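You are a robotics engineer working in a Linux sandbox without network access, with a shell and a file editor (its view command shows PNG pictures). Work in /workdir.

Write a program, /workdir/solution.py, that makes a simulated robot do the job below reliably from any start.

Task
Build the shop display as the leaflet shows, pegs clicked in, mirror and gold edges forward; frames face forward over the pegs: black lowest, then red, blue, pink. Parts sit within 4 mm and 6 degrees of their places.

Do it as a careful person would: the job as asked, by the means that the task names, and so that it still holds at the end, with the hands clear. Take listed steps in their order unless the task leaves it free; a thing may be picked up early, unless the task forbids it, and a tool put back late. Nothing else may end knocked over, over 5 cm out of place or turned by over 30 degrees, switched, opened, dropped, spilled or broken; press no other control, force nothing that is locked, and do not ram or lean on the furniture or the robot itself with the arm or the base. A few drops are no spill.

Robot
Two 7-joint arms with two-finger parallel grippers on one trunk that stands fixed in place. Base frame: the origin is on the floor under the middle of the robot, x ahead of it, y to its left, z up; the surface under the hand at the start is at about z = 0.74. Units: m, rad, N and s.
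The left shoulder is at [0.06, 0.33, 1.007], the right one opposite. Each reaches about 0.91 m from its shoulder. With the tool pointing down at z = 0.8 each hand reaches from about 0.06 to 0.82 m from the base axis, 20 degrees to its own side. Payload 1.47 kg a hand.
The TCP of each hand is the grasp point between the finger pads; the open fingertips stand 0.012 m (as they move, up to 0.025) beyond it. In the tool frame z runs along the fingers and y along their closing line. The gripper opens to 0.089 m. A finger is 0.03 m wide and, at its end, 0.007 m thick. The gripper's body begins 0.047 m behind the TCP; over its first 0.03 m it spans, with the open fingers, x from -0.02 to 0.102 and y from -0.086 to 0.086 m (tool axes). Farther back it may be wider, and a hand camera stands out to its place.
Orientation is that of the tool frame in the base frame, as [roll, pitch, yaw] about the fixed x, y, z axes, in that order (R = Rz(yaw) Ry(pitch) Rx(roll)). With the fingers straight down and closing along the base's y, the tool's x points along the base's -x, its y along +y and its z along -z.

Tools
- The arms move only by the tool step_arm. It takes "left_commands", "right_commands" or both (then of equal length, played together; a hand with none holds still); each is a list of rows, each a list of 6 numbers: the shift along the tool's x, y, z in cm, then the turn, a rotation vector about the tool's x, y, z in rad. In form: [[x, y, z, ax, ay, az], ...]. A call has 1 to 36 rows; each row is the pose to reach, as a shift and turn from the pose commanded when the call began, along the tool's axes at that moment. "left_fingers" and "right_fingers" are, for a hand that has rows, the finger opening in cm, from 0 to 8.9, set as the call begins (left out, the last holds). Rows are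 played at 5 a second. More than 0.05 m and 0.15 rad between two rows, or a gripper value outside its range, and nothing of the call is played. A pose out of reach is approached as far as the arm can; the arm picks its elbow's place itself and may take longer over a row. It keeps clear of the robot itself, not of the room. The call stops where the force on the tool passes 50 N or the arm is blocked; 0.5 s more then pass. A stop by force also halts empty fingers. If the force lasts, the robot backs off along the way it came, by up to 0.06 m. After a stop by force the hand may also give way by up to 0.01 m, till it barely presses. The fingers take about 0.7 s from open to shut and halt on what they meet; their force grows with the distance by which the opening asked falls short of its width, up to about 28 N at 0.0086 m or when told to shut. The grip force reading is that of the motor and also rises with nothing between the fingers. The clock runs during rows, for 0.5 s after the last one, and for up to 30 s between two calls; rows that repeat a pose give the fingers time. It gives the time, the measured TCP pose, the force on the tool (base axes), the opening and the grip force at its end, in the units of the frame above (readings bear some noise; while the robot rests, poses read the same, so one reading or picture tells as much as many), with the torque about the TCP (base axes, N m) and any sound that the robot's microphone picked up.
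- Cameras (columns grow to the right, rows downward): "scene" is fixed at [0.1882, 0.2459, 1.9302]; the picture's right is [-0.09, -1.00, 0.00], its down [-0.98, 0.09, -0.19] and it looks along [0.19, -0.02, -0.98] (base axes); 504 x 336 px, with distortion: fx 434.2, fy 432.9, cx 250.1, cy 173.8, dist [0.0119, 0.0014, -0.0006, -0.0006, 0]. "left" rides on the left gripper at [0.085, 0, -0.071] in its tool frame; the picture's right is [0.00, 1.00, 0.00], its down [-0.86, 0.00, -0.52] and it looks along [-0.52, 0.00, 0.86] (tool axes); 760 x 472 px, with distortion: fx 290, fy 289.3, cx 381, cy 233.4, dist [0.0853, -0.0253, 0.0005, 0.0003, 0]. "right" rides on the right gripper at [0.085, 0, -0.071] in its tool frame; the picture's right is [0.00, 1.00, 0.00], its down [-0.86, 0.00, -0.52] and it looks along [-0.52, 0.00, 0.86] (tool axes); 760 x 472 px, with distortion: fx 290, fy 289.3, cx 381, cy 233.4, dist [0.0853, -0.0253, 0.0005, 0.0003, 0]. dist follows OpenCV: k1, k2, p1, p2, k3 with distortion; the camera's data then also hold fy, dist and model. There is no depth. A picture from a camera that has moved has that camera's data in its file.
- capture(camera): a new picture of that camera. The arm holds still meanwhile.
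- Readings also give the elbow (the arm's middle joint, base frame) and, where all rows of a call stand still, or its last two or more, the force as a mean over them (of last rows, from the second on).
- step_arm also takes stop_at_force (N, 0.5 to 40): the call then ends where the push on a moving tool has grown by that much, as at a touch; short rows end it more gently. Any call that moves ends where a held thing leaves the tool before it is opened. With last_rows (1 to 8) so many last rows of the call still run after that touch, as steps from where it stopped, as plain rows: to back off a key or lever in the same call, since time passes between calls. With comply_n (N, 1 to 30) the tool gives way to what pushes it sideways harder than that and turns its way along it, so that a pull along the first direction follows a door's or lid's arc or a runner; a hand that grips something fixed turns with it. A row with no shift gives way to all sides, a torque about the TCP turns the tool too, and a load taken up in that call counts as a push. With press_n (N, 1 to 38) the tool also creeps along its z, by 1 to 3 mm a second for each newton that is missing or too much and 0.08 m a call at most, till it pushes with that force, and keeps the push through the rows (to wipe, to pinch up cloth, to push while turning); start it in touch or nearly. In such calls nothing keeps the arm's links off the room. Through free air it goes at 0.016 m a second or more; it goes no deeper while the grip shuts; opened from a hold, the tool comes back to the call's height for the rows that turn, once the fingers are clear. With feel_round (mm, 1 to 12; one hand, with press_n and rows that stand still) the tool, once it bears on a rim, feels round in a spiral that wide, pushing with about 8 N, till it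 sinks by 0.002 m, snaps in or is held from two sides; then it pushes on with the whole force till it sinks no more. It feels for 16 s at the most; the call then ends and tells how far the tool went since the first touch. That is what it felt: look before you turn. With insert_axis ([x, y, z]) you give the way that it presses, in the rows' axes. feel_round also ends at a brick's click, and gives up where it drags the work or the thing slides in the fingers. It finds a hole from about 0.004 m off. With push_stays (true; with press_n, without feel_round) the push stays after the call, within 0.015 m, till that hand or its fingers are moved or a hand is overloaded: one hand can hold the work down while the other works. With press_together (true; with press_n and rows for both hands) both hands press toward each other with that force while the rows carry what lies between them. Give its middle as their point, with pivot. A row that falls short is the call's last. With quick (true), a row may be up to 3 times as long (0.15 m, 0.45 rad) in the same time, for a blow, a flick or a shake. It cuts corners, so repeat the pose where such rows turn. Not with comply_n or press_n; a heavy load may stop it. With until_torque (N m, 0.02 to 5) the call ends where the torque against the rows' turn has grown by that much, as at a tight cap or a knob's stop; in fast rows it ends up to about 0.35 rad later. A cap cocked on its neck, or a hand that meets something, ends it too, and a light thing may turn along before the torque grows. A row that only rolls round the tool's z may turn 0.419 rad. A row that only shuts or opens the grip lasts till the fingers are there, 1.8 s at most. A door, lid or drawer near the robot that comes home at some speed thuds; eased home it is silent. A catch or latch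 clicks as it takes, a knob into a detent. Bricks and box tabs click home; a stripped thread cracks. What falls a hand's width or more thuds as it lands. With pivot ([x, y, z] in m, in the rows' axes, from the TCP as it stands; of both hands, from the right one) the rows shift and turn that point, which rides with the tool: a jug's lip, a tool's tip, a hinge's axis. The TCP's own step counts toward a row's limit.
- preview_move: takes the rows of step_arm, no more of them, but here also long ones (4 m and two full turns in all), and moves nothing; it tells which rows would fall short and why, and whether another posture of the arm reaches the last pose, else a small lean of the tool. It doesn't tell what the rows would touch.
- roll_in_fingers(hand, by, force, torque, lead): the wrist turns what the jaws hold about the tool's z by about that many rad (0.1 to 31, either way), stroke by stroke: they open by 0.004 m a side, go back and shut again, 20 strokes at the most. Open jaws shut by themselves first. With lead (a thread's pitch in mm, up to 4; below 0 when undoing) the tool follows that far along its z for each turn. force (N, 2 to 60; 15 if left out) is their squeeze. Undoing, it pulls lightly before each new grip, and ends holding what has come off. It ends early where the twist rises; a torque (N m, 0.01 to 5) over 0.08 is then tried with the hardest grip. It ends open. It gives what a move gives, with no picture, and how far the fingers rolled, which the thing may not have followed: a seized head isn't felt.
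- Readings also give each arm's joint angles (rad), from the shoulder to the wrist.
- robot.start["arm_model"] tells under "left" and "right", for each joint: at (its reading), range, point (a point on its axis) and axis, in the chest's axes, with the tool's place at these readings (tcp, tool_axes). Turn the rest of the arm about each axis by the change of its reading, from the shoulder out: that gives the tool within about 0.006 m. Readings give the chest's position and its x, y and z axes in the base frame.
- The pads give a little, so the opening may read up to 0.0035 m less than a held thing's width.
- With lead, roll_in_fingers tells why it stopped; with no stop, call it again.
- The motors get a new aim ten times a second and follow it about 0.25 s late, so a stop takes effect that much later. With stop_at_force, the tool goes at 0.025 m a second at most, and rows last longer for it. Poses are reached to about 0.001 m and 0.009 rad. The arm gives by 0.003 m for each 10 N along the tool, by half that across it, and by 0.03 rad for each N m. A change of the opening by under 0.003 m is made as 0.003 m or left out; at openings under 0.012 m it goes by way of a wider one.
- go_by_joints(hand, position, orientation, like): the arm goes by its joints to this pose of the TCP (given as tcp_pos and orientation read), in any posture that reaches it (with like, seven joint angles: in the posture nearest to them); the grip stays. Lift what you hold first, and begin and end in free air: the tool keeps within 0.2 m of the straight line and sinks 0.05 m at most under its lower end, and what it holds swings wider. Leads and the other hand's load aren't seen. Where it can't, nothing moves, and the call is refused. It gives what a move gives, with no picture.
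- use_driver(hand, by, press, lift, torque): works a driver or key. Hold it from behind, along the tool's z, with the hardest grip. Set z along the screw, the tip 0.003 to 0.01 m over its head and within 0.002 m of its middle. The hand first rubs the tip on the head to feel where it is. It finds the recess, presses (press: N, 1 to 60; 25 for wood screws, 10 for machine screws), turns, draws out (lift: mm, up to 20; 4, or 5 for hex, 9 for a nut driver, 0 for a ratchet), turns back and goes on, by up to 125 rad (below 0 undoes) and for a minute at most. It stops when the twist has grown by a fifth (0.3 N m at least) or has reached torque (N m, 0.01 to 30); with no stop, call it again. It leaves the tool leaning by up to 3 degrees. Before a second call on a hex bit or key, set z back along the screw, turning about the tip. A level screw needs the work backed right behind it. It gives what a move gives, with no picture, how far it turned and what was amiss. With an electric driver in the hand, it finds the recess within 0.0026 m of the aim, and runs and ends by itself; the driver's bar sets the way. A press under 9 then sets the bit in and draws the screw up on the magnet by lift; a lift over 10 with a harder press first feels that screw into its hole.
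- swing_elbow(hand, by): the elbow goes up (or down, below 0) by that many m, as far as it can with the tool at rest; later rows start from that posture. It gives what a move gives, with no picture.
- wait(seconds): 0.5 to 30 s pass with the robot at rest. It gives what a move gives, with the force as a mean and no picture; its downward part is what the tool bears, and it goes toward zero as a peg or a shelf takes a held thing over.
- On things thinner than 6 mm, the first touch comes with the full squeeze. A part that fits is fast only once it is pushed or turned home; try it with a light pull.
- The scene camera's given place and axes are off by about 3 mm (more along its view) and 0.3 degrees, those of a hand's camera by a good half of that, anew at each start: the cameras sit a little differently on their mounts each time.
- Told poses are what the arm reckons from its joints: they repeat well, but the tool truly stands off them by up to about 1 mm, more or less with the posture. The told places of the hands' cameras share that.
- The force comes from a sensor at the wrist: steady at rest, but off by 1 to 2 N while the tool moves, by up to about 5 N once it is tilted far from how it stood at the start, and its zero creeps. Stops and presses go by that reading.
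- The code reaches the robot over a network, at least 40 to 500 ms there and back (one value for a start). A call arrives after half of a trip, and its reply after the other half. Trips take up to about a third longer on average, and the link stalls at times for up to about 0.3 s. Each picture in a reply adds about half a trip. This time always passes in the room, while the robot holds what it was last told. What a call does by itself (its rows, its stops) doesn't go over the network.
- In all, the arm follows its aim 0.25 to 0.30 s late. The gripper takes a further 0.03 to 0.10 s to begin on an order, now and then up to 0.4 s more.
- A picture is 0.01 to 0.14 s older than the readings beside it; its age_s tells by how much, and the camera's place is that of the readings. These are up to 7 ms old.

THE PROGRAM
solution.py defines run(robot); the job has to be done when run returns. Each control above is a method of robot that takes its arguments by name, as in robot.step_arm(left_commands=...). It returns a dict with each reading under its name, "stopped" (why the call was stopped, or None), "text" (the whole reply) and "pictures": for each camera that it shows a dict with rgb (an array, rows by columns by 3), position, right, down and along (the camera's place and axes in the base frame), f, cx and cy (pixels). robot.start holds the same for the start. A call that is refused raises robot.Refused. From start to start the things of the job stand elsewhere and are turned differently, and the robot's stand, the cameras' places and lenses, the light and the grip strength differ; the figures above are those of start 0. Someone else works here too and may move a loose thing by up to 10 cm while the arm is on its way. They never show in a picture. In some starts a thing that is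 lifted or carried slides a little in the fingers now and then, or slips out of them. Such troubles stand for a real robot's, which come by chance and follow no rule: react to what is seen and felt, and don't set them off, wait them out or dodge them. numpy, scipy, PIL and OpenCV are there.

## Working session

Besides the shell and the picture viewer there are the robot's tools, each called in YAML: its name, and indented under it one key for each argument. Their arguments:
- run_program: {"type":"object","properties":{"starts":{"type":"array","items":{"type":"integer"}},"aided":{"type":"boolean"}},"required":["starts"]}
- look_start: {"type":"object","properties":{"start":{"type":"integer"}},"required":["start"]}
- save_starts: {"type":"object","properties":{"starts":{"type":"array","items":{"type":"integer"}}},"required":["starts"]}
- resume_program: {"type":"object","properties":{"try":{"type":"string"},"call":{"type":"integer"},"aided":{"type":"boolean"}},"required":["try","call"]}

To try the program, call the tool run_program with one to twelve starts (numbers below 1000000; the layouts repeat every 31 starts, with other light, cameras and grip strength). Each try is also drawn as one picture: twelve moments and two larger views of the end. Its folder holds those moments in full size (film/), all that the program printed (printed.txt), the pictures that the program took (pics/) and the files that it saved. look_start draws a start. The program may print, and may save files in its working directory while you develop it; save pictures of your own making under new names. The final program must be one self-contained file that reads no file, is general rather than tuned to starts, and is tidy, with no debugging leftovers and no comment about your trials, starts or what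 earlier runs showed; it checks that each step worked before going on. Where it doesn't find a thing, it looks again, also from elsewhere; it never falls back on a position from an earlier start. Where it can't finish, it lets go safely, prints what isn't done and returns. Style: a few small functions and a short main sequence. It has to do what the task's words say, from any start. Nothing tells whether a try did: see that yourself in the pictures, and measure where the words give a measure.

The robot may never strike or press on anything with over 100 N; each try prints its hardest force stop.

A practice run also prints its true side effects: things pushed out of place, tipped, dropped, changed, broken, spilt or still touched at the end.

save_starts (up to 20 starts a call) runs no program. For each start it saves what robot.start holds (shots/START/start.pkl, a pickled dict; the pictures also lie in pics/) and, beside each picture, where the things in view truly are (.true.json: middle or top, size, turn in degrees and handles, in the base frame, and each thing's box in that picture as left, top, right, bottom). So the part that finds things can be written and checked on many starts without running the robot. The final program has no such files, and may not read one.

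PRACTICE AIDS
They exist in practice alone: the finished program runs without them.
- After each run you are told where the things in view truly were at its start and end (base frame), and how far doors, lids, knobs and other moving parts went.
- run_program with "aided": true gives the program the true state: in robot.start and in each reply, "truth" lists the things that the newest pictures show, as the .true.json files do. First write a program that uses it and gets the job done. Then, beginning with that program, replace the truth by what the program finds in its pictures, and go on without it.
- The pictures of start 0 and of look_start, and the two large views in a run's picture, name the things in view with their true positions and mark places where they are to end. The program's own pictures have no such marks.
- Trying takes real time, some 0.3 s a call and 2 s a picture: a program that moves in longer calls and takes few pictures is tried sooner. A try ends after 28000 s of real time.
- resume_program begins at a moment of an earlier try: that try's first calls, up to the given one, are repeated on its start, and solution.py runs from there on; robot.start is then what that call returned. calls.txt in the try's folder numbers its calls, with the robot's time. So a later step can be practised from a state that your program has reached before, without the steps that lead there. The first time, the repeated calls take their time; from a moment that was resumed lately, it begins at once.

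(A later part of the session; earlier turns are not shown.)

```bash
cd /workdir && wc src/* && cat src/a_geometry.py src/b_vision.py
```

```text
   224   1408  10568 src/a_geometry.py
   340   2339  19662 src/b_vision.py
   288   1890  16106 src/c_arms.py
   185   1777  10714 src/d_parts.py
   361   2526  20098 src/e_bench.py
   209   1388  11796 src/f_plans.py
   307   1800  15115 src/g_skills.py
   162    866   7355 src/h_run.py
  2076  13994 111414 total
"""Builds the shop display of the leaflet from the parts on the bench.

Every part, rack and gripper is a set of painted boxes. The same boxes serve to find a part in the
pictures, to measure its pose, and to keep the arms clear. Poses are 4 x 4 matrices; shapes are in mm.
"""
import contextlib
import functools
import itertools
import math
from dataclasses import dataclass, field, replace

import cv2
import numpy as np
from scipy.linalg import block_diag
from scipy.spatial.transform import Rotation

MM = 0.001
TABLE = 0.74
X, Y, Z = np.eye(3)
RANDOM = np.random.default_rng(0)


# ---------------------------------------------------------------- poses and boxes

def pose(at=(0, 0, 0), turn=(0, 0, 0)):
    at, turn = np.broadcast_arrays(np.array(at, float), np.array(turn, float))
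    result = np.zeros(at.shape[:-1] + (4, 4))
    result[..., :3, :3] = Rotation.from_rotvec(turn.reshape(-1, 3).copy()).as_matrix().reshape(at.shape + (3,))
    result[..., :3, 3], result[..., 3, 3] = at, 1
    return result


def pose_of(x, y, z, at):
    result = np.eye(4)
    result[:3] = np.transpose([x, y, z, at])
    return result


def turn_about(point, turn):
    return pose(point) @ pose(turn=turn) @ pose(-np.asarray(point))


def turn_of(poses):
    return Rotation.from_matrix(poses[..., :3, :3]).as_rotvec()


def place(poses, points):
    """Points of a body in the outer frame, for one pose or many."""
    if np.ndim(points) == 1:
        return poses[..., :3, :3] @ points + poses[..., :3, 3]
    return points @ poses[..., :3, :3].swapaxes(-1, -2) + poses[..., None, :3, 3]


def length(vectors):
    return np.linalg.norm(vectors, axis=-1)


def unit(vectors):
    return vectors / (length(vectors)[..., None] + 1e-12)


inverse = np.linalg.inv
BOX = np.dtype([('pose', float, (4, 4)), ('half', float, 3), ('paint', 'U8')])
SIGNS = np.array(list(itertools.product((-1, 1), repeat=3)))


def box(paint, *spans):
    """A box from its spans along x, y and z; a single number stands for a span about zero."""
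    ends = np.array([span if np.ndim(span) else (-span, span) for span in spans]) * MM
    return np.array([(pose(ends.mean(1)), np.ptp(ends, axis=1) / 2, paint)], BOX)


def wire(paint, points, deep, wide):
    """Bars from point to point, so deep along y and so wide across."""
    bars = []
    for a, b in zip(np.array(points[:-1]), np.array(points[1:])):
        along = unit(b - a)
        across = unit(np.cross(along, Y))
        bars.append((pose_of(along, np.cross(across, along), across, (a + b) / 2 * MM),
                     np.array([length(b - a), deep, wide]) / 2 * MM, paint))
    return np.array(bars, BOX)


def cylinder(paint, radius, span, sides=8):
    half = math.pi / sides
    slab = box(paint, radius * math.cos(half), radius * math.sin(half), span)
    return moved(slab, pose(turn=np.outer(np.arange(sides // 2) * 2 * half, Z))).ravel()


def moved(boxes, poses):
    placed = poses[..., None, :, :] @ boxes['pose']
    result = np.broadcast_to(boxes, placed.shape[:-2]).copy()
    result['pose'] = placed
    return result


def joined(groups):
    return np.concatenate([np.zeros(0, BOX), *groups])


def corners(boxes):
    return place(boxes['pose'], SIGNS * boxes['half'][..., None, :])


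def cast(origin, rays, boxes):
    """For each ray: how far along it the first box is met, which box that is, and its normal there."""
    axes, half = boxes['pose'][:, :3, :3], boxes['half'].T[..., None].astype('f4')
    start = np.einsum('mi,mij->jm', origin - boxes['pose'][:, :3, 3], axes)[..., None].astype('f4')
    ways = (axes.transpose(2, 0, 1) @ rays.T + 1e-9).astype('f4')
    middle, spread = -start / ways, half / np.abs(ways)
    enters, leaves = middle - spread, (middle + spread).min(0)
    enter = enters.max(0)
    enter[(enter > leaves) | (enter < 0)] = np.inf
    first, each = enter.argmin(0), np.arange(len(rays))
    normals = axes[first, :, enters[:, first, each].argmax(0)]
    return enter[first, each], first, -normals * np.sign((normals * rays).sum(1))[:, None]


def separation(a, b):
    """For pairs of boxes: the widest gap between them along any of their axes, or across two of them."""
    u, v = (np.ascontiguousarray(boxes['pose'][:, :3].transpose(2, 1, 0), 'f4') for boxes in (a, b))
    crossed = np.cross(u[:3, None], v[None, :3], axis=2).reshape(9, 3, -1)
    lines = np.concatenate([u[:3], v[:3], crossed])
    spans = np.concatenate([u[:3] * a['half'].T[:, None], v[:3] * b['half'].T[:, None], u[3:] - v[3:]], dtype='f4')
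    along, sizes = np.abs(np.einsum('lin,sin->sln', lines, spans)), np.linalg.norm(lines, axis=1)
    return ((along[6] - along[:6].sum(0) - 1e-7) / (sizes + 1e-6)).max(0)


def clearance(bodies, obstacles, enough=0.03):
    """For each row of boxes, its gap to the obstacles (below zero where they overlap)."""
    flat, gaps = bodies.ravel(), np.full(bodies.size, enough)
    points, radii = flat['pose'][:, :, 3].T.astype('f4', order='C'), length(flat['half']).astype('f4')
    near = [np.flatnonzero((np.abs(to_local @ points) - half).max(0) < radii + enough) for to_local, half in
            zip(inverse(obstacles['pose'])[:, :3].astype('f4'), obstacles['half'][..., None].astype('f4'))]
    own, other = np.concatenate([np.zeros(0, int), *near]), np.repeat(np.arange(len(near)), [len(each) for each in near])
    for first in range(0, len(own), 2000):
        pairs = slice(first, first + 2000)
        np.minimum.at(gaps, own[pairs], separation(flat[own[pairs]], obstacles[other[pairs]]))
    return gaps.reshape(bodies.shape).min(-1)


class Shape:
    """Boxes, with points along their edges that the pictures are compared with."""

    def __init__(self, *groups):
        self.boxes = joined(groups)
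        self.corners = corners(self.boxes).reshape(-1, 3)
        self.centre = (self.corners.min(0) + self.corners.max(0)) / 2
        self.size = length(np.ptp(self.corners, axis=0))
        edges = []
        for frame, half, paint in self.boxes:
            for axis in np.flatnonzero(half > 1.9 * MM):
                count = math.ceil(math.sqrt(half[axis] / self.size * 250))
                along = np.outer((np.arange(count) + 0.5) / count * 2 - 1, frame[:3, axis] * half[axis])
                for signs in SIGNS[SIGNS[:, axis] > 0] * (np.arange(3) != axis):
                    inward = -frame[:3, :3] @ (signs * np.minimum(half, self.size / 30))
                    edges += [(point, frame[:3, axis], frame[:3, :3] @ signs, inward, paint)
                              for point in place(frame, signs * half) + along]
        edges = np.array(edges, [(name, float, 3) for name in ('at', 'along', 'out', 'in')] + [('paint', 'U8')])
        local = place(inverse(self.boxes['pose']), edges['at'] + 0.2 * MM * edges['out'])
        self.edges = RANDOM.permutation(edges[~(np.abs(local) < self.boxes['half'][:, None]).all(2).any(0)])


# ---------------------------------------------------------------- the parts
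# Axes as in the finished display: x to the viewer's right, y to the back, z up, from the middle of the foot.

def side_panel():
    treads = [box('navy', 2.5, (50 * k - 111, 50 * k - 61), (0, 34 + 28 * k)) for k in range(4)]
    tabs = [box('navy', 2.5, (50 * k - 96, 50 * k - 76), (34 + 28 * k, 39 + 28 * k)) for k in range(4)]
    prongs = [box('navy', 2.5, span, (116, 150)) for span in ((89, 97.5), (102.5, 111))]
    return Shape(*treads, *tabs, box('navy', 2.5, (89, 111), (0, 116)), *prongs)


def spectacles(paint):
    angles = np.linspace(0, 2 * math.pi, 13)
    rim = np.c_[34.4 + 25.1 * np.cos(angles), -1.4 + 1.9 * np.cos(angles), 23.3 + 21.6 * np.sin(angles)]
    front = ((rim, 2.5), ([(0, -4.2, 34.8), (10, -3.1, 32.1)], 2.9), ([(57, 0.4, 31.4), (68, 3.6, 31.4)], 4.3))
    inner = [(-66, 6.2, 32.4), (15.9, 6.4, 32.3), (32, 6.6, 25.3), (55.7, 6.4, 2)]
    outer = [(66, 6.2, 32.4), (-15.7, 17.8, 32.3), (-31, 20.1, 25.3), (-54.6, 23.3, 2)]
    return Shape(*(wire(paint, np.multiply(points, (side, 1, 1)), 3.6, wide) for side in (-1, 1) for points, wide in front),
                 wire(paint, inner, 2, 3.8), wire(paint, outer, 2, 3.8))


PLINTH = Shape(box('wood', 98, 128, (0, 17.5)), box('shade', 50.3, (-118.3, -113.7), (17.5, 17.6)),
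               *(box('shade', (x - 2.8, x + 2.8), (-102.3, 120.3), (17.5, 17.6)) for x in (-78, 78)),
               *(box('wood', span, 128, (17.5, 20)) for span in ((-98, -90), (90, 98))),
               *(box('wood', 98, span, (17.5, 20)) for span in ((-128, -124), (124, 128))))
PANEL = side_panel()
SHELF = Shape(box('white', 90, (-20, 24), (0, 5)), box('gold', 90, (-24, -20), (0, 5)),
              box('shade', 2.7, (-13.7, -8.3), (-0.1, 5.1)),
              *(box('shade', (x - 2.9, x + 2.9), 10.4, (-0.1, 5.1)) for x in (-78, 78)))
PEG = Shape(cylinder('gold', 3, (0, 5)), cylinder('gold', 6.5, (5, 17), 12), cylinder('gold', 5, (16.8, 20.8)))
MIRROR = Shape(box('white', 90, 2, (0, 100)), box('white', 30, 2, (100, 112)), box('glass', 71, (-2.1, -2), (16, 94)))
HEADER = Shape(box('teal', 75, 6, (0, 40)))
PLATE = Shape(box('red', 50, 2, (0, 34)))
FRAMES = {paint: spectacles(paint) for paint in ('black', 'red', 'blue', 'pink')}

TOP = box('table', (-300, 1500), 1500, (0, TABLE / MM))
RAILS = Shape(*(box('grey', (x - 6, x + 6), 150, (0, 12)) for x in (-50, 50)))
PANEL_RACK = Shape(box('grey', 37, 120, (0, 17)))
MIRROR_RACK = Shape(box('grey', (-200, 100), (-87, 13), (0, 17)))
DISH = Shape(box('purple', 25, 25, (0, 15)))
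CARTON = Shape(box('card', 80, 55, (0, 90)))
LEAFLET = Shape(moved(box('white', 212, (0, 4), (0, 300)), pose(turn=-0.496 * X)))


def tip_of(opening):
    """How far the fingertips stand beyond the TCP."""
    return -0.0305 + math.sqrt(0.055 ** 2 - (opening / 2 - 0.009) ** 2)


def fingers(opening, pieces=((14.8, 7.5, 17.5, 0), (14.8, 8.5, 38, 17.5))):
    """Pairs of boxes, each so wide, so thick from the pad outward, and from so far to so far behind the tip."""
    tip, pad = tip_of(opening) / MM, opening / 2 / MM
    return joined(box('black', wide, sorted((side * pad, side * (pad + thick))), (tip - far, tip - near))
                  for wide, thick, far, near in pieces for side in (-1, 1))


def gripper(opening):
    """Fingers, knuckles, body and camera in the tool frame."""
    knuckles = (7.5, 55 - 0.11 * opening / MM, 107, 62)
    return joined([fingers(opening, ((14.8, 7.5, 38, 0), (10, 15, 38, 12), (15, 23, 54, 38), (15, 33, 72, 54), knuckles)),
                   box('white', (-22, 28), 52, (-85, -47)), box('white', (-55, 38), 50, (-160, -85)),
                   box('black', (28, 105), 17, (-110, -58))])


# ---------------------------------------------------------------- seeing

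ANY = (-9, -9, 369, 369)
PAINTS = {  # Ranges of hue (degrees), saturation and brightness: from, wholly from, wholly to, to.
    'table': [((125, 140, 158, 167), (0.15, 0.27, 0.6, 0.7), (0.15, 0.25, 2, 2))],
    'teal': [((161, 170, 190, 198), (0.2, 0.33, 2, 2), (0.06, 0.14, 2, 2)),
             ((152, 160, 190, 198), (0.56, 0.68, 2, 2), (0.06, 0.14, 2, 2))],
    'navy': [((180, 200, 242, 255), (0.1, 0.2, 2, 2), (0.02, 0.08, 0.68, 0.8))],
    'blue': [((175, 212, 245, 258), (0.28, 0.45, 2, 2), (0.12, 0.22, 2, 2))],
    'red': [((-16, -8, 12, 26), (0.25, 0.52, 2, 2), (0.15, 0.28, 2, 2))],
    'pink': [((-40, -25, 8, 25), (0.06, 0.17, 0.42, 0.55), (0.36, 0.52, 2, 2))],
    'gold': [((36, 42, 65, 95), (0.28, 0.45, 2, 2), (0.14, 0.26, 2, 2)),
             ((28, 34, 65, 95), (0.58, 0.7, 2, 2), (0.14, 0.26, 2, 2)),
             ((28, 36, 105, 122), (0.5, 0.62, 2, 2), (0.05, 0.1, 0.33, 0.45))],
    'wood': [((18, 25, 41, 48), (0.2, 0.3, 0.8, 2), (0.12, 0.3, 2, 2))],
    'card': [((18, 25, 56, 66), (0.25, 0.36, 2, 2), (0.12, 0.24, 2, 2))],
    'purple': [((250, 265, 300, 315), (0.25, 0.4, 2, 2), (0.06, 0.14, 2, 2))],
    'white': [(ANY, (-1, -1, 0.17, 0.27), (0.5, 0.72, 2, 2))],
    'grey': [(ANY, (-1, -1, 0.16, 0.28), (-1, -1, 0.7, 0.85))],
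    'black': [(ANY, (-1, -1, 0.36, 0.52), (-1, -1, 0.17, 0.42))],
    'shade': [(ANY, (-1, -1, 2, 2), (-1, -1, 0.35, 0.7))],
    'glass': [(ANY, (-1, -1, 2, 2), (-1, -1, 0.5, 0.7))]}


class View:
    """A picture freed of its distortion, with the pose of its camera and the robot's boxes at that time."""

    def __init__(self, picture, camera, robot_boxes, gain):
        self.camera, self.robot_boxes, self.gain, self.known = camera, robot_boxes, gain, {}
        self.focal, self.middle = np.array([picture['f'], picture['fy']]), np.array([picture['cx'], picture['cy']]) - 0.5
        self.lens = np.r_[np.c_[np.diag(self.focal), self.middle], [Z]]
        whole = np.dstack([picture['rgb'], np.full(picture['rgb'].shape[:2], 255)]).astype(np.uint8)
        flat = cv2.undistort(whole, self.lens, np.array(picture['dist'], float))
        self.rgb, self.valid = cv2.GaussianBlur(flat[..., :3], (0, 0), 0.5), (flat[..., 3] == 255).astype(np.uint8)
        self.hsv = cv2.cvtColor(self.rgb, cv2.COLOR_RGB2HSV_FULL)

    def project(self, points):
        local = (points - self.camera[:3, 3]) @ self.camera[:3, :3]
        return local[..., :2] / np.maximum(local[..., 2:], 0.005) * self.focal + self.middle, local[..., 2]

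    def rays(self, pixels):
        return np.c_[(pixels - self.middle) / self.focal, np.ones(len(pixels))] @ self.camera[:3, :3].T

    def likeness(self, paint):
        """How much each pixel looks like this paint, from 0 to 255."""
        if paint not in self.known:
            level, ramp, layers = np.arange(256) / 256, (0, 255, 255, 0), []
            for hue, saturation, brightness in PAINTS[paint]:
                table = np.dstack([np.interp((level * 360 - hue[0]) % 360 + hue[0] + 1e-6, hue, ramp),
                                   np.interp(level, saturation, ramp), np.interp(level * self.gain, brightness, ramp)])
                h, s, v = cv2.split(cv2.LUT(self.hsv, table.astype(np.uint8)))
                layers.append(np.minimum(np.minimum(h, s), v))
            self.known[paint] = np.max(layers, 0) * self.valid
        return self.known[paint]

    def cover(self, boxes, shown=True):
        """The pixels of these boxes, or of those that are to be shown as far as higher ones leave them in sight."""
        mask, points = np.zeros_like(self.valid), corners(boxes)
        (pixels, depths), shown = self.project(points), np.broadcast_to(shown, len(boxes))
        for k in np.argsort(points[..., 2].max(1)):
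            if depths[k].max() > 0.005:
                cv2.fillConvexPoly(mask, cv2.convexHull(np.rint(pixels[k]).astype(np.int32)), int(shown[k]))
        return grown(mask, 2)

    def shadows(self, others):
        """The pixels that may be dark without showing a thin black thing: wide dark patches and the walls of other things."""
< truncated lines 303-310 >
...eness to each paint, without the pixels that the robot and other things account for."""
        told = np.maximum(self.cover(self.robot_boxes) * 255, self.shadows(others) if 'black' in paints else 0)
        for paint in set(others['paint']):
            shown = others['paint'] == paint
            told = np.maximum(told, (self.cover(others, shown) if paint == 'wood' else self.cover(others[shown])) * self.likeness(paint))
        return np.array([cv2.subtract(self.likeness(paint), grown(told, 1)) for paint in paints])


def grown(image, pixels):
    return cv2.dilate(image, np.ones((2 * pixels + 1,) * 2, np.uint8))


def sample(image, pixels):
    return cv2.remap(image, pixels.astype('f4'), None, cv2.INTER_LINEAR) if len(pixels) else np.zeros(pixels.shape[:2])


@dataclass
class Play:
    """How far a thing may be off: within a plane (shift, turn) and out of it (lift, tilt)."""
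    shift: float
    turn: float
    lift: float = 1 * MM
    tilt: float = 0.004
    normal: np.ndarray = field(default_factory=Z.copy)

    def spread(self):
        along, zero = np.outer(self.normal, self.normal), np.zeros((3, 3))
        across = np.eye(3) - along
        return np.block([[self.shift * across + self.lift * along, zero], [zero, self.turn * along + self.tilt * across]])


def nudged(poses, pivot, steps):
    centre = place(poses, pivot)
    return pose(centre + steps[..., :3], steps[..., 3:]) @ pose(-centre) @ poses


class Search:
    """Finds poses that put a shape's paints inside its edges, and not outside them."""

    def __init__(self, shape, views, others):
        edges = shape.edges[shape.edges['paint'] != 'glass'][:200]
        paints, self.paint = np.unique(edges['paint'], return_inverse=True)
        self.shape, self.views, self.main = shape, views, np.bincount(self.paint).argmax()
        self.points = np.stack([edges['at'] + edges['in'], edges['at'] + edges['out'] * max(2.5 * MM, shape.size / 40)], 1)
        self.sharp = [view.evidence(paints, others) for view in views]
        self.soft = [np.array([cv2.blur(layer, (5, 5)) for layer in layers]) for layers in self.sharp]

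    def score(self, poses, images, count):
        points = self.points[:count].reshape(-1, 3)
        points, total = np.c_[points, np.ones(len(points))].T.astype('f4'), 0
        weights = np.tile(np.float32([1, -0.7]), points.shape[1] // 2)
        for view, layers in zip(self.views, images):
            rows = (view.lens @ inverse(view.camera)[:3] @ poses).astype('f4').swapaxes(0, 1)
            u, v, depth = rows @ points
            depth = np.maximum(depth, 0.005)
            v = np.clip(v / depth, 0, layers.shape[1] - 1) + np.repeat(self.paint[:count], 2).astype('f4') * layers.shape[1]
            total = total + cv2.remap(np.concatenate(layers), u / depth, v, cv2.INTER_NEAREST) @ weights
        return total

    def on_paint(self, view, layers, heights):
        """Points at these heights that a view shows in the shape's main paint."""
        pixels, eye = np.argwhere(layers[self.main] > 100)[:, ::-1], view.camera[:3, 3]
        rays = view.rays(RANDOM.choice(pixels if len(pixels) else [(0, 0)], len(heights)))
        return eye + rays * ((heights - eye[2]) / np.minimum(rays[:, 2], -0.01))[:, None]

    def own_points(self, poses):
        return place(poses, RANDOM.choice(self.points[self.paint == self.main, :1], len(poses)))[:, 0]

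    def guesses(self, resting, inside):
        """Poses like the resting ones, turned any way, with a point of the shape on a pixel of its paint."""
        count, found = 24000 // len(self.views), [resting[:1]]
        for view, layers in zip(self.views, self.sharp):
            poses = pose(turn=np.outer(RANDOM.uniform(0, 2 * math.pi, count), Z)) @ RANDOM.choice(resting, count)
            own = self.own_points(poses)
            poses[:, :3, 3] += self.on_paint(view, layers, own[:, 2]) - own
            found.append(poses[inside(place(poses, self.shape.centre))])
        return np.concatenate(found)

    def tumbles(self, inside):
        """Poses turned anyhow and at any height, with a point of the shape where several views show its paint."""
        heights = TABLE + 0.25 * RANDOM.random(80000 // len(self.views)) ** 2
        points = np.concatenate([self.on_paint(view, layers, heights) for view, layers in zip(self.views, self.sharp)])
        votes = sum(sample(layers[self.main], view.project(points.reshape(-1, 100, 3))[0]).ravel() / 255
                    for view, layers in zip(self.views, self.soft))
        points = points[np.argsort(RANDOM.random(len(points)) * 0.6 - votes)[:8000]]
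        points = np.r_[points[:1], points[inside(points)]]
        poses = pose(turn=Rotation.from_quat(RANDOM.normal(size=(30000, 4))).as_rotvec())
        poses[:, :3, 3] = RANDOM.choice(points, len(poses)) - self.own_points(poses)
        lowest = place(poses, self.points[:40, 0])[..., 2].min(1)
        return np.r_[poses[:1], poses[(lowest > TABLE - 5 * MM) & inside(place(poses, self.shape.centre))]]

    def distinct(self, poses, scores, count):
        """The best poses, leaving out those that are nearly the same as a better one."""
        marks, left, picked = place(poses, self.points[:12, 0]), np.argsort(-scores), []
        while len(left) and len(picked) < count:
            picked.append(left[0])
            left = left[length(marks[left] - marks[left[0]]).max(1) > max(5 * MM, self.shape.size / 25)]
        return poses[picked]

    def climb(self, poses, play, keep):
        """The best poses reached from these by ever smaller random steps, best first."""
        poses = poses[np.argsort(-self.score(poses, self.soft, 24))[:2500]]
        poses = self.distinct(poses, self.score(poses, self.soft, 80), keep)
        for stage in range(10):
            steps = RANDOM.normal(size=(len(poses), 24 + 4 * stage, 6)) @ play.spread() * 0.72 ** stage
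            steps *= RANDOM.random(steps.shape[:2])[..., None] * (np.arange(steps.shape[1]) > 0)[:, None]
            tries = nudged(poses[:, None], self.shape.centre, steps)
            scores = self.score(tries.reshape(-1, 4, 4), self.soft if stage < 6 else self.sharp, 80 + 13 * stage)
            scores = scores.reshape(len(poses), -1)
            poses = self.distinct(tries[np.arange(len(poses)), scores.argmax(1)], scores.max(1), max(3, len(poses) * 0.72))
        return poses


class Outline:
    """The edges of a shape that show in a view, and what lies on their two sides."""

    def __init__(self, view, shape, where, others):
        edges = shape.edges[:800]
        pixels, depth = view.project(place(where, edges['at']))
        along, out = (view.project(place(where, edges['at'] + 1e-4 * edges[way]))[0] - pixels for way in ('along', 'out'))
        normals = unit(along[:, ::-1] * (1, -1))
        normals *= np.where((normals * out).sum(1) < 0, -1, 1)[:, None]
        keep = (depth > 0.03) & (length(along) * depth > 0.006)
        keep &= sample(view.valid, pixels[:, None] + normals[:, None] * [[-4], [4]]).min(1) > 0
        others = joined([others, view.robot_boxes])
        spots = view.project(corners(others))[0]
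        near = (spots.max(1) > pixels.min(0) - 2).all(1) & (spots.min(1) < pixels.max(0) + 2).all(1)
        boxes, eye = joined([moved(shape.boxes, where), others[near]]), view.camera[:3, 3]
        keep[keep] = cast(eye, view.rays(pixels[keep]), boxes)[0] > depth[keep] - 0.8 * MM
        pixels, normals, depth = pixels[keep], normals[keep], depth[keep]
        paint, own, upness, hidden = [], [], [], False
        for side in (-1.2, 1.2):
            far, which, normal = cast(eye, view.rays(pixels + side * normals), boxes)
            paint.append(np.where(np.isinf(far), 'table', boxes['paint'][which]))
            own.append(np.isfinite(far) & (which < len(shape.boxes)))
            upness.append(np.where(np.isinf(far), 1, normal[:, 2]))
            hidden = hidden | (~own[-1] & (far < depth - 2 * MM))
        same, step = paint[0] == paint[1], upness[0] - upness[1]
        shows = own[0] & ~hidden & (~same | (np.abs(step) > 0.6))
        self.view, self.at, self.normals = view, edges['at'][keep][shows], normals[shows]
        self.inner, self.outer = paint[0][shows], np.where(own[1], paint[1], '')[shows]
        self.crease = (same * np.sign(step))[shows, None]

    def measure(self, where, reach):
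        """For each edge point: the pixel where the edge is seen, and how clearly."""
        view, offsets = self.view, np.arange(-2 * reach - 3, 2 * reach + 4) / 2
        pixels = view.project(place(where, self.at))[0]
        lines = pixels[:, None] + self.normals[:, None] * offsets[:, None]
        colours = sample(view.rgb, lines).astype(float)
        slope = length(colours[:, 4:-2] - colours[:, 2:-4])
        darkens = np.sign(colours[:, :-6].sum(2) - colours[:, 6:].sum(2))
        fits = np.zeros_like(slope)
        for paint in set(self.inner) | set(self.outer) - {''}:
            like = sample(view.likeness(paint), lines) / 255
            before, after = like[:, :-6], like[:, 6:]
            inner = np.where(self.crease, (darkens == self.crease) * np.minimum(before, after) * 0.6, before - after)
            fits = np.maximum(fits, (self.inner == paint)[:, None] * inner)
            fits = np.maximum(fits, (self.outer == paint)[:, None] * (self.crease == 0) * (after - before))
        offsets = offsets[3:-3]
        best = (np.sqrt(slope) * fits * np.exp(-(offsets / reach) ** 2)).argmax(1)
        centre, each = offsets[best], np.arange(len(best))
        for _ in range(3):
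            weights = slope ** 2 * np.exp(-(offsets - centre[:, None]) ** 2 / 1.5) + 1e-9
            centre = weights @ offsets / weights.sum(1)
        clear = np.minimum(1, 2.5 * fits[each, best]) * np.clip(slope[each, best] / 6 - 0.5, 0, 1)
        return pixels + self.normals * centre[:, None], clear

    def errors(self, where, seen, pivot):
        """How far the seen edges are from the shape's, and how that changes with a small step of the shape."""
        view, points = self.view, place(where, self.at)
        pixels, depth = view.project(points)
        by_shift = np.c_[self.normals * view.focal, -(self.normals * (pixels - view.middle)).sum(1)] / depth[:, None]
        by_shift = by_shift @ view.camera[:3, :3].T
        return ((seen - pixels) * self.normals).sum(1), np.c_[by_shift, np.cross(points - place(where, pivot), by_shift)]


@dataclass
class Fit:
    pose: np.ndarray
    matched: float = 0.0
    expected: int = 0

    @property
    def share(self):
        return self.matched / (self.expected + 4)

    @property
    def worth(self):
        return self.share * self.matched


def fit(shape, views, others, start, play, guess=None, pivot=None):
    """Lays the shape's edges on those in the views, keeping within the play about the guess.

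    Blur moves all edges in or out a little. That swell is found along with the pose, lest it be taken for distance.
    """
    where, guess, swell = start, start if guess is None else guess, 0
    pivot, stiffness = shape.centre if pivot is None else pivot, block_diag(inverse(play.spread() @ play.spread()), 1 / 0.4 ** 2)
    for stage, reach in enumerate((7, 4, 3, 3)):
        if stage % 2 == 0:
            outlines = [o for o in (Outline(view, shape, where, others) for view in views) if len(o.at) > 3]
        if not outlines:
            return Fit(start)
        seen, clear = zip(*(o.measure(where, reach) for o in outlines))
        clear = np.concatenate(clear)
        for scale in np.geomspace(reach * 0.7, reach * 0.3, 4):
            errors, slopes = map(np.concatenate, zip(*(o.errors(where, s, pivot) for o, s in zip(outlines, seen))))
            errors, slopes = errors - swell, np.c_[slopes, np.ones(len(slopes))]
            weights = clear / (1 + (errors / scale) ** 2) ** 2
            weights *= 1.5 * min(1, 60 / (weights.sum() + 1e-9))
            off = np.r_[place(where, pivot) - place(guess, pivot), turn_of(where @ inverse(guess)), swell]
            step = np.linalg.solve(slopes.T * weights @ slopes + stiffness, slopes.T @ (weights * errors) - stiffness @ off)
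            where, swell = nudged(where, pivot, step[:6]), np.clip(swell + step[6], -1, 1)
    return Fit(where, (clear * np.exp(-(errors / 1.5) ** 2)).sum(), len(clear))


def calibrated(mount, views, opening):
    """The camera's true pose on its hand, from where the open fingers show in views taken in the tool frame."""
    shape, play = Shape(fingers(opening)), Play(1.8 * MM, 0.002, 1.8 * MM, 0.002)
    found = Fit(np.eye(4))
    for _ in range(2):
        found = fit(shape, views, gripper(opening)[4:10], found.pose, play, np.eye(4), mount[:3, 3])
    return inverse(found.pose) @ mount if found.share > 0.5 else mount


def best_fit(shape, views, others, starts, play):
    return max((fit(shape, views, others, start, play) for start in starts), key=lambda found: found.worth)


def turned_round(shape, where):
    """The pose that is most easily taken for this one."""
    return where @ turn_about(shape.centre, math.pi * (X if shape is PEG else Z))


def refit(shape, views, others, starts, play, roam):
    """The fit at the first of these poses, unless one within the roaming play of any of them is clearly better."""
    near = fit(shape, views, others, starts[0], play)
    steps = RANDOM.normal(size=(300, len(starts), 6)) @ roam.spread()
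    poses = Search(shape, views, others).climb(nudged(np.array(starts), shape.centre, steps).reshape(-1, 4, 4), roam, 12)
    far = best_fit(shape, views, others, poses[:2], play)
    return far if far.worth > 1.15 * near.worth + 20 * shape.size else near


def find(shape, views, others, resting, play, inside):
    """Looks for a shape wherever its centre is inside, in poses like the resting ones or, with none given, in any."""
    search = Search(shape, views, others)
    poses = search.tumbles(inside) if resting is None else search.guesses(resting, inside)
    poses = search.climb(poses, replace(play, shift=shape.size / 4, turn=0.6), 48)
    return best_fit(shape, views, others, [*poses[:3], turned_round(shape, poses[0])], play)


def bench_outline(views):
    """The corners of the green top, from where the views show it."""
    xs, ys = np.meshgrid(np.arange(0.1, 1.2, 0.005), np.arange(-0.7, 1.1, 0.005))
    cells = np.dstack([xs, ys, np.full_like(xs, TABLE)])
    green = np.any([sample(view.likeness('table') * (view.hsv[..., 1] > 80), view.project(cells)[0]) > 128 for view in views], 0)
    pieces = cv2.connectedComponents(cv2.erode(green.astype(np.uint8), np.ones((3, 3), np.uint8)))[1]
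    largest = np.bincount(pieces[pieces > 0]).argmax()
    return cv2.convexHull(cells[pieces == largest][:, :2].astype('f4'))[:, 0]


def within(outline, points):
    """How far the points lie inside a convex outline."""
    inward = unit((np.roll(outline, -1, 0) - outline)[:, ::-1] * (-1, 1))
    return (points[..., :2] @ inward.T - (outline * inward).sum(1)).min(-1)
```

```bash
cd /workdir && cat src/c_arms.py
```

```text
# ---------------------------------------------------------------- the arms

CURVE = np.array([[math.comb(5, k) * t ** k * (1 - t) ** (5 - k) for k in range(6)] for t in np.linspace(0, 1, 49)])


class Trouble(Exception):
    """A step has not worked."""


class NoWay(Trouble):
    """A hand can't get to a pose."""


class Chain:
    """The joints of one arm: where they put the tool, and which angles reach a pose."""
    EASY = np.array([1.1, -0.3, -0.7, 2.0, 0, 1.3, 0])
    PULL = np.array([0, 0.15, 0.08, 0, 0.05, 0, 0])

    def __init__(self, model, chest):
        self.zero = np.array(model['at'])
        self.points, self.axes = place(chest, np.array(model['point'])), unit(model['axis'] @ chest[:3, :3].T)
        self.tool = chest @ pose(model['tcp'], turn_of(np.transpose(model['tool_axes'])))
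        self.low, self.high = np.transpose(model['range']) + [[0.15], [-0.15]]
        self.low[3], self.low[6], self.high[6] = 0.5, self.low[6] + 0.07, self.high[6] - 0.07
        self.twists = np.zeros((7, 1, 4, 4))
        self.twists[:, 0, :3] = np.dstack([np.cross(np.eye(3), self.axes[:, None]), np.cross(self.points, self.axes)])

    def forward(self, joints):
        """The tool's pose, and a point and the axis of each joint."""
        angles = (joints - self.zero).T[..., None, None]
        turns = np.eye(4) + np.sin(angles) * self.twists + (1 - np.cos(angles)) * (self.twists @ self.twists)
        frames = np.stack(list(itertools.accumulate(turns, np.matmul)), 1)
        points, axes = (np.einsum('njab,jb->nja', frames[..., :3, :3], v) for v in (self.points, self.axes))
        return frames[:, -1] @ self.tool, points + frames[..., :3, 3], axes

    def solve(self, tools, near=None):
        """Angles with the elbow up, and whether they reach each pose with room left in all joints."""
        joints = np.broadcast_to(self.EASY if near is None else near, (len(tools), 7)).copy()
        for stage in range(24):
            now, points, axes = self.forward(joints)
            errors = np.c_[(tools - now)[:, :3, 3], 0.3 * (tools - now)[:, :3, 2]]
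            slopes = np.dstack([np.cross(axes, now[:, None, :3, 3] - points), 0.3 * np.cross(axes, now[:, None, :3, 2])])
            drift = self.PULL * (self.EASY - joints) * (near is None and stage < 16)
            left = errors[..., None] - slopes.swapaxes(1, 2) @ drift[..., None]
            steps = (slopes @ np.linalg.solve(slopes.swapaxes(1, 2) @ slopes + 4e-4 * np.eye(6), left))[..., 0] + drift
            steps /= np.maximum(1, np.abs(steps).max(1, keepdims=True) / 0.5)
            joints = np.clip(joints + steps, self.low, self.high)
        roll = np.arctan2((np.cross(now[:, :3, 0], tools[:, :3, 0]) * axes[:, 6]).sum(1), (now * tools)[:, :3, 0].sum(1))
        joints[:, 6] = (joints[:, 6] + roll + math.pi) % (2 * math.pi) - math.pi
        return joints, (length(errors) < 1.5 * MM) & (np.abs(joints[:, 6]) < self.high[6])

    def track(self, joints, tools):
        """The angles that the robot gets to along a path, as it turns its joints by the least amounts."""
        trail = []
        for tool in tools:
            for _ in range(3):
                (now,), (points,), (axes,) = self.forward(joints[None])
                slopes = np.c_[np.cross(axes, now[:3, 3] - points), axes]
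                error = np.r_[(tool - now)[:3, 3], turn_of(tool @ inverse(now))]
                joints = joints + slopes @ np.linalg.solve(slopes.T @ slopes + 1e-5 * np.eye(6), error)
            trail.append(joints)
        return np.array(trail)

    def overrun(self, trail, tools):
        """How much the joints fail these poses, and come nearer to the ends of their ranges than is safe or than at first."""
        beyond, missed = np.maximum(self.low - trail, trail - self.high) - 0.05, offset(self.forward(trail)[0], tools)[0] - MM
        return np.maximum(0, beyond - np.maximum(0, beyond[0] + 0.02)).max() + np.maximum(0, missed).sum()

    def links(self, joints, first=1):
        """Cubes along the arm from the elbow to the gripper, or from the upper arm on."""
        tools, points, _ = self.forward(joints)
        forearm = np.linspace(points[:, 3], points[:, 4], 5)
        centres = np.stack([points[:, [1, 3]].mean(1), *forearm, place(tools, -0.25 * Z), place(tools, -0.19 * Z)], 1)
        cubes = np.tile(joined(box('white', half, half, half) for half in (60, 65, 60, 55, 50, 52, 45, 40)), (len(joints), 1))
        cubes['pose'][..., :3, 3] = centres
        return cubes[:, first:]


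def strain(joints, bend=0.5):
    """A cost for a nearly stretched arm, and for a wrist that is less bent than this or near the end of its turn."""
    return np.maximum(0, np.c_[1 - joints[:, 3], bend - joints[:, 5], np.abs(joints[:, 6]) - 2.5]) @ (4, 3 * bend, 3)


def straight(start, end, step):
    turn = turn_of(inverse(start) @ end)
    count = math.ceil(max(length((end - start)[:3, 3]) / step, length(turn) / min(0.12, 4 * step), 1))
    shares = np.linspace(0, 1, count + 1)[1:, None]
    return pose(shares * (end - start)[:3, 3]) @ start @ pose(turn=shares * turn)


def offset(a, b, point=np.zeros(3)):
    """How far a point of a body lies apart in two poses, and the angle between them."""
    return length(place(a, point) - place(b, point)), length(turn_of(inverse(a) @ b))


class Arm:
    """One arm with its gripper and camera. Rows count from the commanded pose, which is kept as its aim."""
    GIVE = np.array([0.2, 0.2, 0.45]) * MM  # For each newton along the tool's axes.

    def __init__(self, robot, side):
        self.robot, self.side, self.sign = robot, side, 1 if side == 'left' else -1
        start, picture = robot.start, robot.start['pictures'][side]
        self.chain = Chain(start['arm_model'][side], pose_of(*start['chest axes'], start['chest position']))
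        self.read(start)
        self.aim, self.idle, self.gain, self.held, self.grip, self.clicks = self.pose, self.load, 1, None, None, 0
        self.mount = inverse(self.pose) @ pose_of(*(picture[key] for key in ('right', 'down', 'along', 'position')))

    def read(self, reply):
        at, angles, joints, self.width, force, moment = (reply[f'{self.side}_{name}'] for name in (
            'tcp_pos', 'orientation', 'joint angles', 'gripper_width', 'force', 'moment'))
        self.pose = pose(at, Rotation.from_euler('xyz', angles).as_rotvec())
        self.joints, self.load = np.array(joints), np.array([force, moment])

    def rest(self):
        """Where the hand waits: out of the way or, with a load, high over the bench. Its wrist turns no more than need be."""
        tool = pointing_down(0.45, 0.36 * self.sign, 1.2) if self.held else pointing_down(0.3, 0.62 * self.sign, 1.12)
        return self.chain.forward(np.c_[self.chain.solve(tool[None])[0][:, :6], np.clip(self.joints[6], -2.4, 2.4)])[0][0]

    def parked(self):
        return offset(self.aim, self.rest())[0] < 0.02

    def hand(self):
        """The gripper and what it holds, in the tool frame."""
        load = [moved(self.held.kind.shape.boxes, self.grip)] if self.held else []
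        return joined([gripper(self.width), *load])

    def bodies(self, joints):
        return np.hstack([moved(self.hand(), self.chain.forward(joints)[0]), self.chain.links(joints)])

    def boxes(self):
        return joined([moved(self.hand(), self.pose), self.chain.links(self.joints[None], 0)[0]])

    def astray(self):
        """How far the arm has worked itself from the posture that its moves are planned with; too far from 1 on."""
        elbows = self.chain.forward(np.r_[self.chain.solve(self.aim[None])[0], [self.joints]])[1][:, 3]
        return max(length(elbows[0] - elbows[1]) / 0.13, np.abs(self.joints[[0, 2]]).max() - 1.2)

    def straighten(self, obstacles):
        """Goes back to the planned posture with the hand where it is, if there is room for that."""
        (joints,), (reached,) = self.chain.solve(self.aim[None])
        if reached and clearance(self.bodies(np.linspace(self.joints, joints, 12)), obstacles, 0.07).min() > 0.06:
            angles = Rotation.from_matrix(self.aim[:3, :3]).as_euler('xyz').tolist()
            with contextlib.suppress(self.robot.Refused):
                self.heed(self.robot.go_by_joints(hand=self.side, position=self.aim[:3, 3].tolist(), orientation=angles, like=joints.tolist()))
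                self.settle()

    def play(self, poses, opening=None, **options):
        """Goes through the poses, and tells whether it was stopped short."""
        if opening is not None:
            options[f'{self.side}_fingers'] = 100 * np.clip(opening, 0, 0.089)
        for rows in np.array_split(poses, math.ceil(len(poses) / 36)):
            steps = inverse(self.aim) @ rows
            options[f'{self.side}_commands'] = np.c_[100 * steps[:, :3, 3], turn_of(steps)].tolist()
            try:
                reply = self.robot.step_arm(**options)
            except self.robot.Refused as refusal:
                raise NoWay(f'the {self.side} arm refused: {refusal}') from None
            self.read(reply)
            stopped, nearest = reply['stopped'] or 'out of reach' in reply['text'], rows[offset(rows, self.pose)[0].argmin()]
            on_line = pose((self.pose - nearest)[:3, 3]) @ nearest
            self.aim = on_line if "row's line" in reply['text'] else self.pose if stopped else rows[-1]
            self.heed(reply)
            if stopped:
                return True
        return False

    def heed(self, reply):
        """Counts clicks and keeps up with the held thing. Raises Trouble if that has slipped out."""
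        self.clicks += 'snap' in reply['text']
        self.read(self.robot.wait(seconds=1) if 'left the tool' in reply['text'] else reply)
        if self.held:
            thing, thing.pose = self.held, self.pose @ self.grip
            if self.width < 1.5 * MM:
                self.held, thing.fallen, thing.lost, thing.pose = None, True, True, lowered(thing)
                self.set_fingers(0.03)
                raise Trouble(f'the {thing.kind.name} slipped out of the fingers')

    def settle(self):
        """In free air: takes the load as idle, and the measured pose as the aim where the two have come apart."""
        apart, angle = offset(self.pose, self.aim)
        self.idle = self.load
        self.aim = self.pose if angle > 0.012 else pose((self.pose - self.aim)[:3, 3] * (apart > 2 * MM)) @ self.aim

    def through(self, goals, step):
        return np.concatenate([straight(a, b, step) for a, b in zip([self.aim, *goals], goals)])

    def shift(self, by, step=0.015):
        self.play(self.through([pose(by) @ self.aim], step))

    def creep(self, goals, step, force):
        """Goes slowly from goal to goal, counting from the measured pose, and tells whether it has met that force."""
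        return self.play(self.through(goals @ inverse(self.pose) @ self.aim, step), stop_at_force=force)

    def follow(self, path, opening):
        """Goes along a route and tells whether it got to the end. If it didn't, it goes back a little the way it came."""
        path = np.r_[self.through(path[:1], 0.04), path[1:]]
        trail, stopped = np.r_[[self.aim], path], self.play(path, opening)
        if stopped:
            done = sum(offset(trail, self.pose) * np.array([[1], [0.3]])).argmin()
            self.play(self.through(trail[max(done - 1, 0)::-1][:4], 0.045))
        self.settle()
        return not stopped

    def set_fingers(self, opening):
        self.play(np.array([self.aim] * 2), opening)

    def bear(self, force, rounds):
        """Presses down with a force, and with none sideways, until that is reached, something clicks or gives way."""
        clicks, axes, start = self.clicks, self.aim[:3, :3], self.pose
        for _ in range(rounds):
            excess = (self.load - self.idle)[0] - force * Z
            if length(excess) > 1.5 + 0.1 * force and self.clicks == clicks and offset(self.pose, start)[0] < 4 * MM:
                self.shift(axes @ (self.GIVE * (excess @ axes)), 0.003)

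    def feel_round(self, force):
        """Presses down and feels round for the opening."""
        if not self.play(np.array([self.aim] * 5), press_n=force, feel_round=3, insert_axis=(-self.aim[2, :3]).tolist()):
            self.bear(2, 2)
            self.aim = self.pose

    def route(self, goal, obstacles):
        """Poses along a curve to the goal that keeps clear of the obstacles and within the joints' ranges, or None.

        Ever higher arches are tried first. Then the best of them is bent at random, with less and less room demanded.
        """
        last, reached = self.chain.solve(goal[None])
        ends, ends_at = np.r_[[self.joints], last], np.array([self.aim, goal])
        guides, near, room = ends_at[[0, 0, 1, 1]], ends[[0, 0, 1, 1]], clearance(self.bodies(ends), obstacles)[:, None] - 2 * MM

        def lack(joints, ease):
            path = self.chain.forward(joints)[0]
            away = np.array([sum(offset(path, end) * np.array([[1], [0.1]])) for end in ends_at])
            wanted = np.minimum(0.02 * ease, (room + 0.15 * ease * away).min(0))
            wayward = np.r_[min(0.2, *ends_at[:, 0, 3] - 0.02) - path[:, 0, 3], path[:, 2, 3] - max(1.33, *ends_at[:, 2, 3] + 0.02)]
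            return np.maximum(0, np.r_[wanted - clearance(self.bodies(joints), obstacles), wayward]).sum(), away.min(0)

        heights = guides[:, 2, 3] - guides[:, 2, 3].min()
        arches = [np.outer(np.maximum(0, rise - heights), Z) for rise in (0, 0.03, 0.06, 0.1, 0.15, 0.2, 0.27)]
        least, best, checks = math.inf, None, 0
        for ease in np.linspace(1, 0.3, 150) if reached[0] else ():
            shifts = arches.pop(0) if arches else best + RANDOM.normal(size=(4, 3)) * 0.05 * (RANDOM.random((4, 1)) < 0.6)
            bends = np.c_[self.chain.solve(pose(np.clip(shifts, -0.2, 0.3)) @ guides, near)[0][:, :6], near[:, 6]]
            joints = CURVE @ np.r_[ends[:1], np.clip(bends, near - 1.2, near + 1.2), ends[1:]]
            short, away = lack(joints, ease)
            if not short and checks < 25:
                path, checks = np.r_[self.paced(joints, away), goal[None]], checks + 1
                real = self.chain.track(self.joints, path)
                short = lack(real, 0.6 * ease)[0] + self.chain.overrun(real, path)
                if not short:
                    return path
            if short / ease < least:
                least, best = short / ease, shifts
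        return None

    def paced(self, joints, away):
        """Poses along a path, as far apart as rows may be, but closer near its ends."""
        path = self.chain.forward(joints)[0]
        rows = (offset(path[:-1], path[1:]) / np.array([[0.044], [0.13]])).max(0)
        rows = np.r_[0, np.cumsum(rows * (1 + 1.5 * np.exp(-away[1:] / 0.03)))]
        marks = np.linspace(0, rows[-1], math.ceil(rows[-1]) + 2)[1:]
        return self.chain.forward(np.transpose([np.interp(marks, rows, angles) for angles in joints.T]))[0]

    def picture(self):
        return self.robot.capture(camera=self.side)['pictures'][self.side]

    def view(self, picture, tool, in_the_way=()):
        return View(picture, tool @ self.mount, joined([moved(gripper(self.width)[:-1], tool), *in_the_way]), self.gain)

    def calibrate(self, pictures):
        """Takes the camera's brightness from the green top and its true mount from the open fingers."""
        red, green, blue = np.concatenate([picture['rgb'][::4, ::4].reshape(-1, 3) for picture in pictures]).T.astype(float)
        self.gain = (160 / np.percentile(green[(green > 1.35 * red) & (green > 1.05 * blue) & (green > 50)], 75)) ** 0.8
        self.mount = calibrated(self.mount, [View(picture, self.mount, joined([]), self.gain) for picture in pictures], self.width)


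def raised(where, height):
    return pose(height * Z) @ where


def lowered(thing):
    """The pose of a thing if it went straight down to the bench."""
    return raised(thing.pose, TABLE - corners(thing.boxes())[..., 2].min())


def pointing_down(x, y, z, outward=0):
    return pose((x, y, z), -outward * Y) @ pose(turn=math.pi * X)
```

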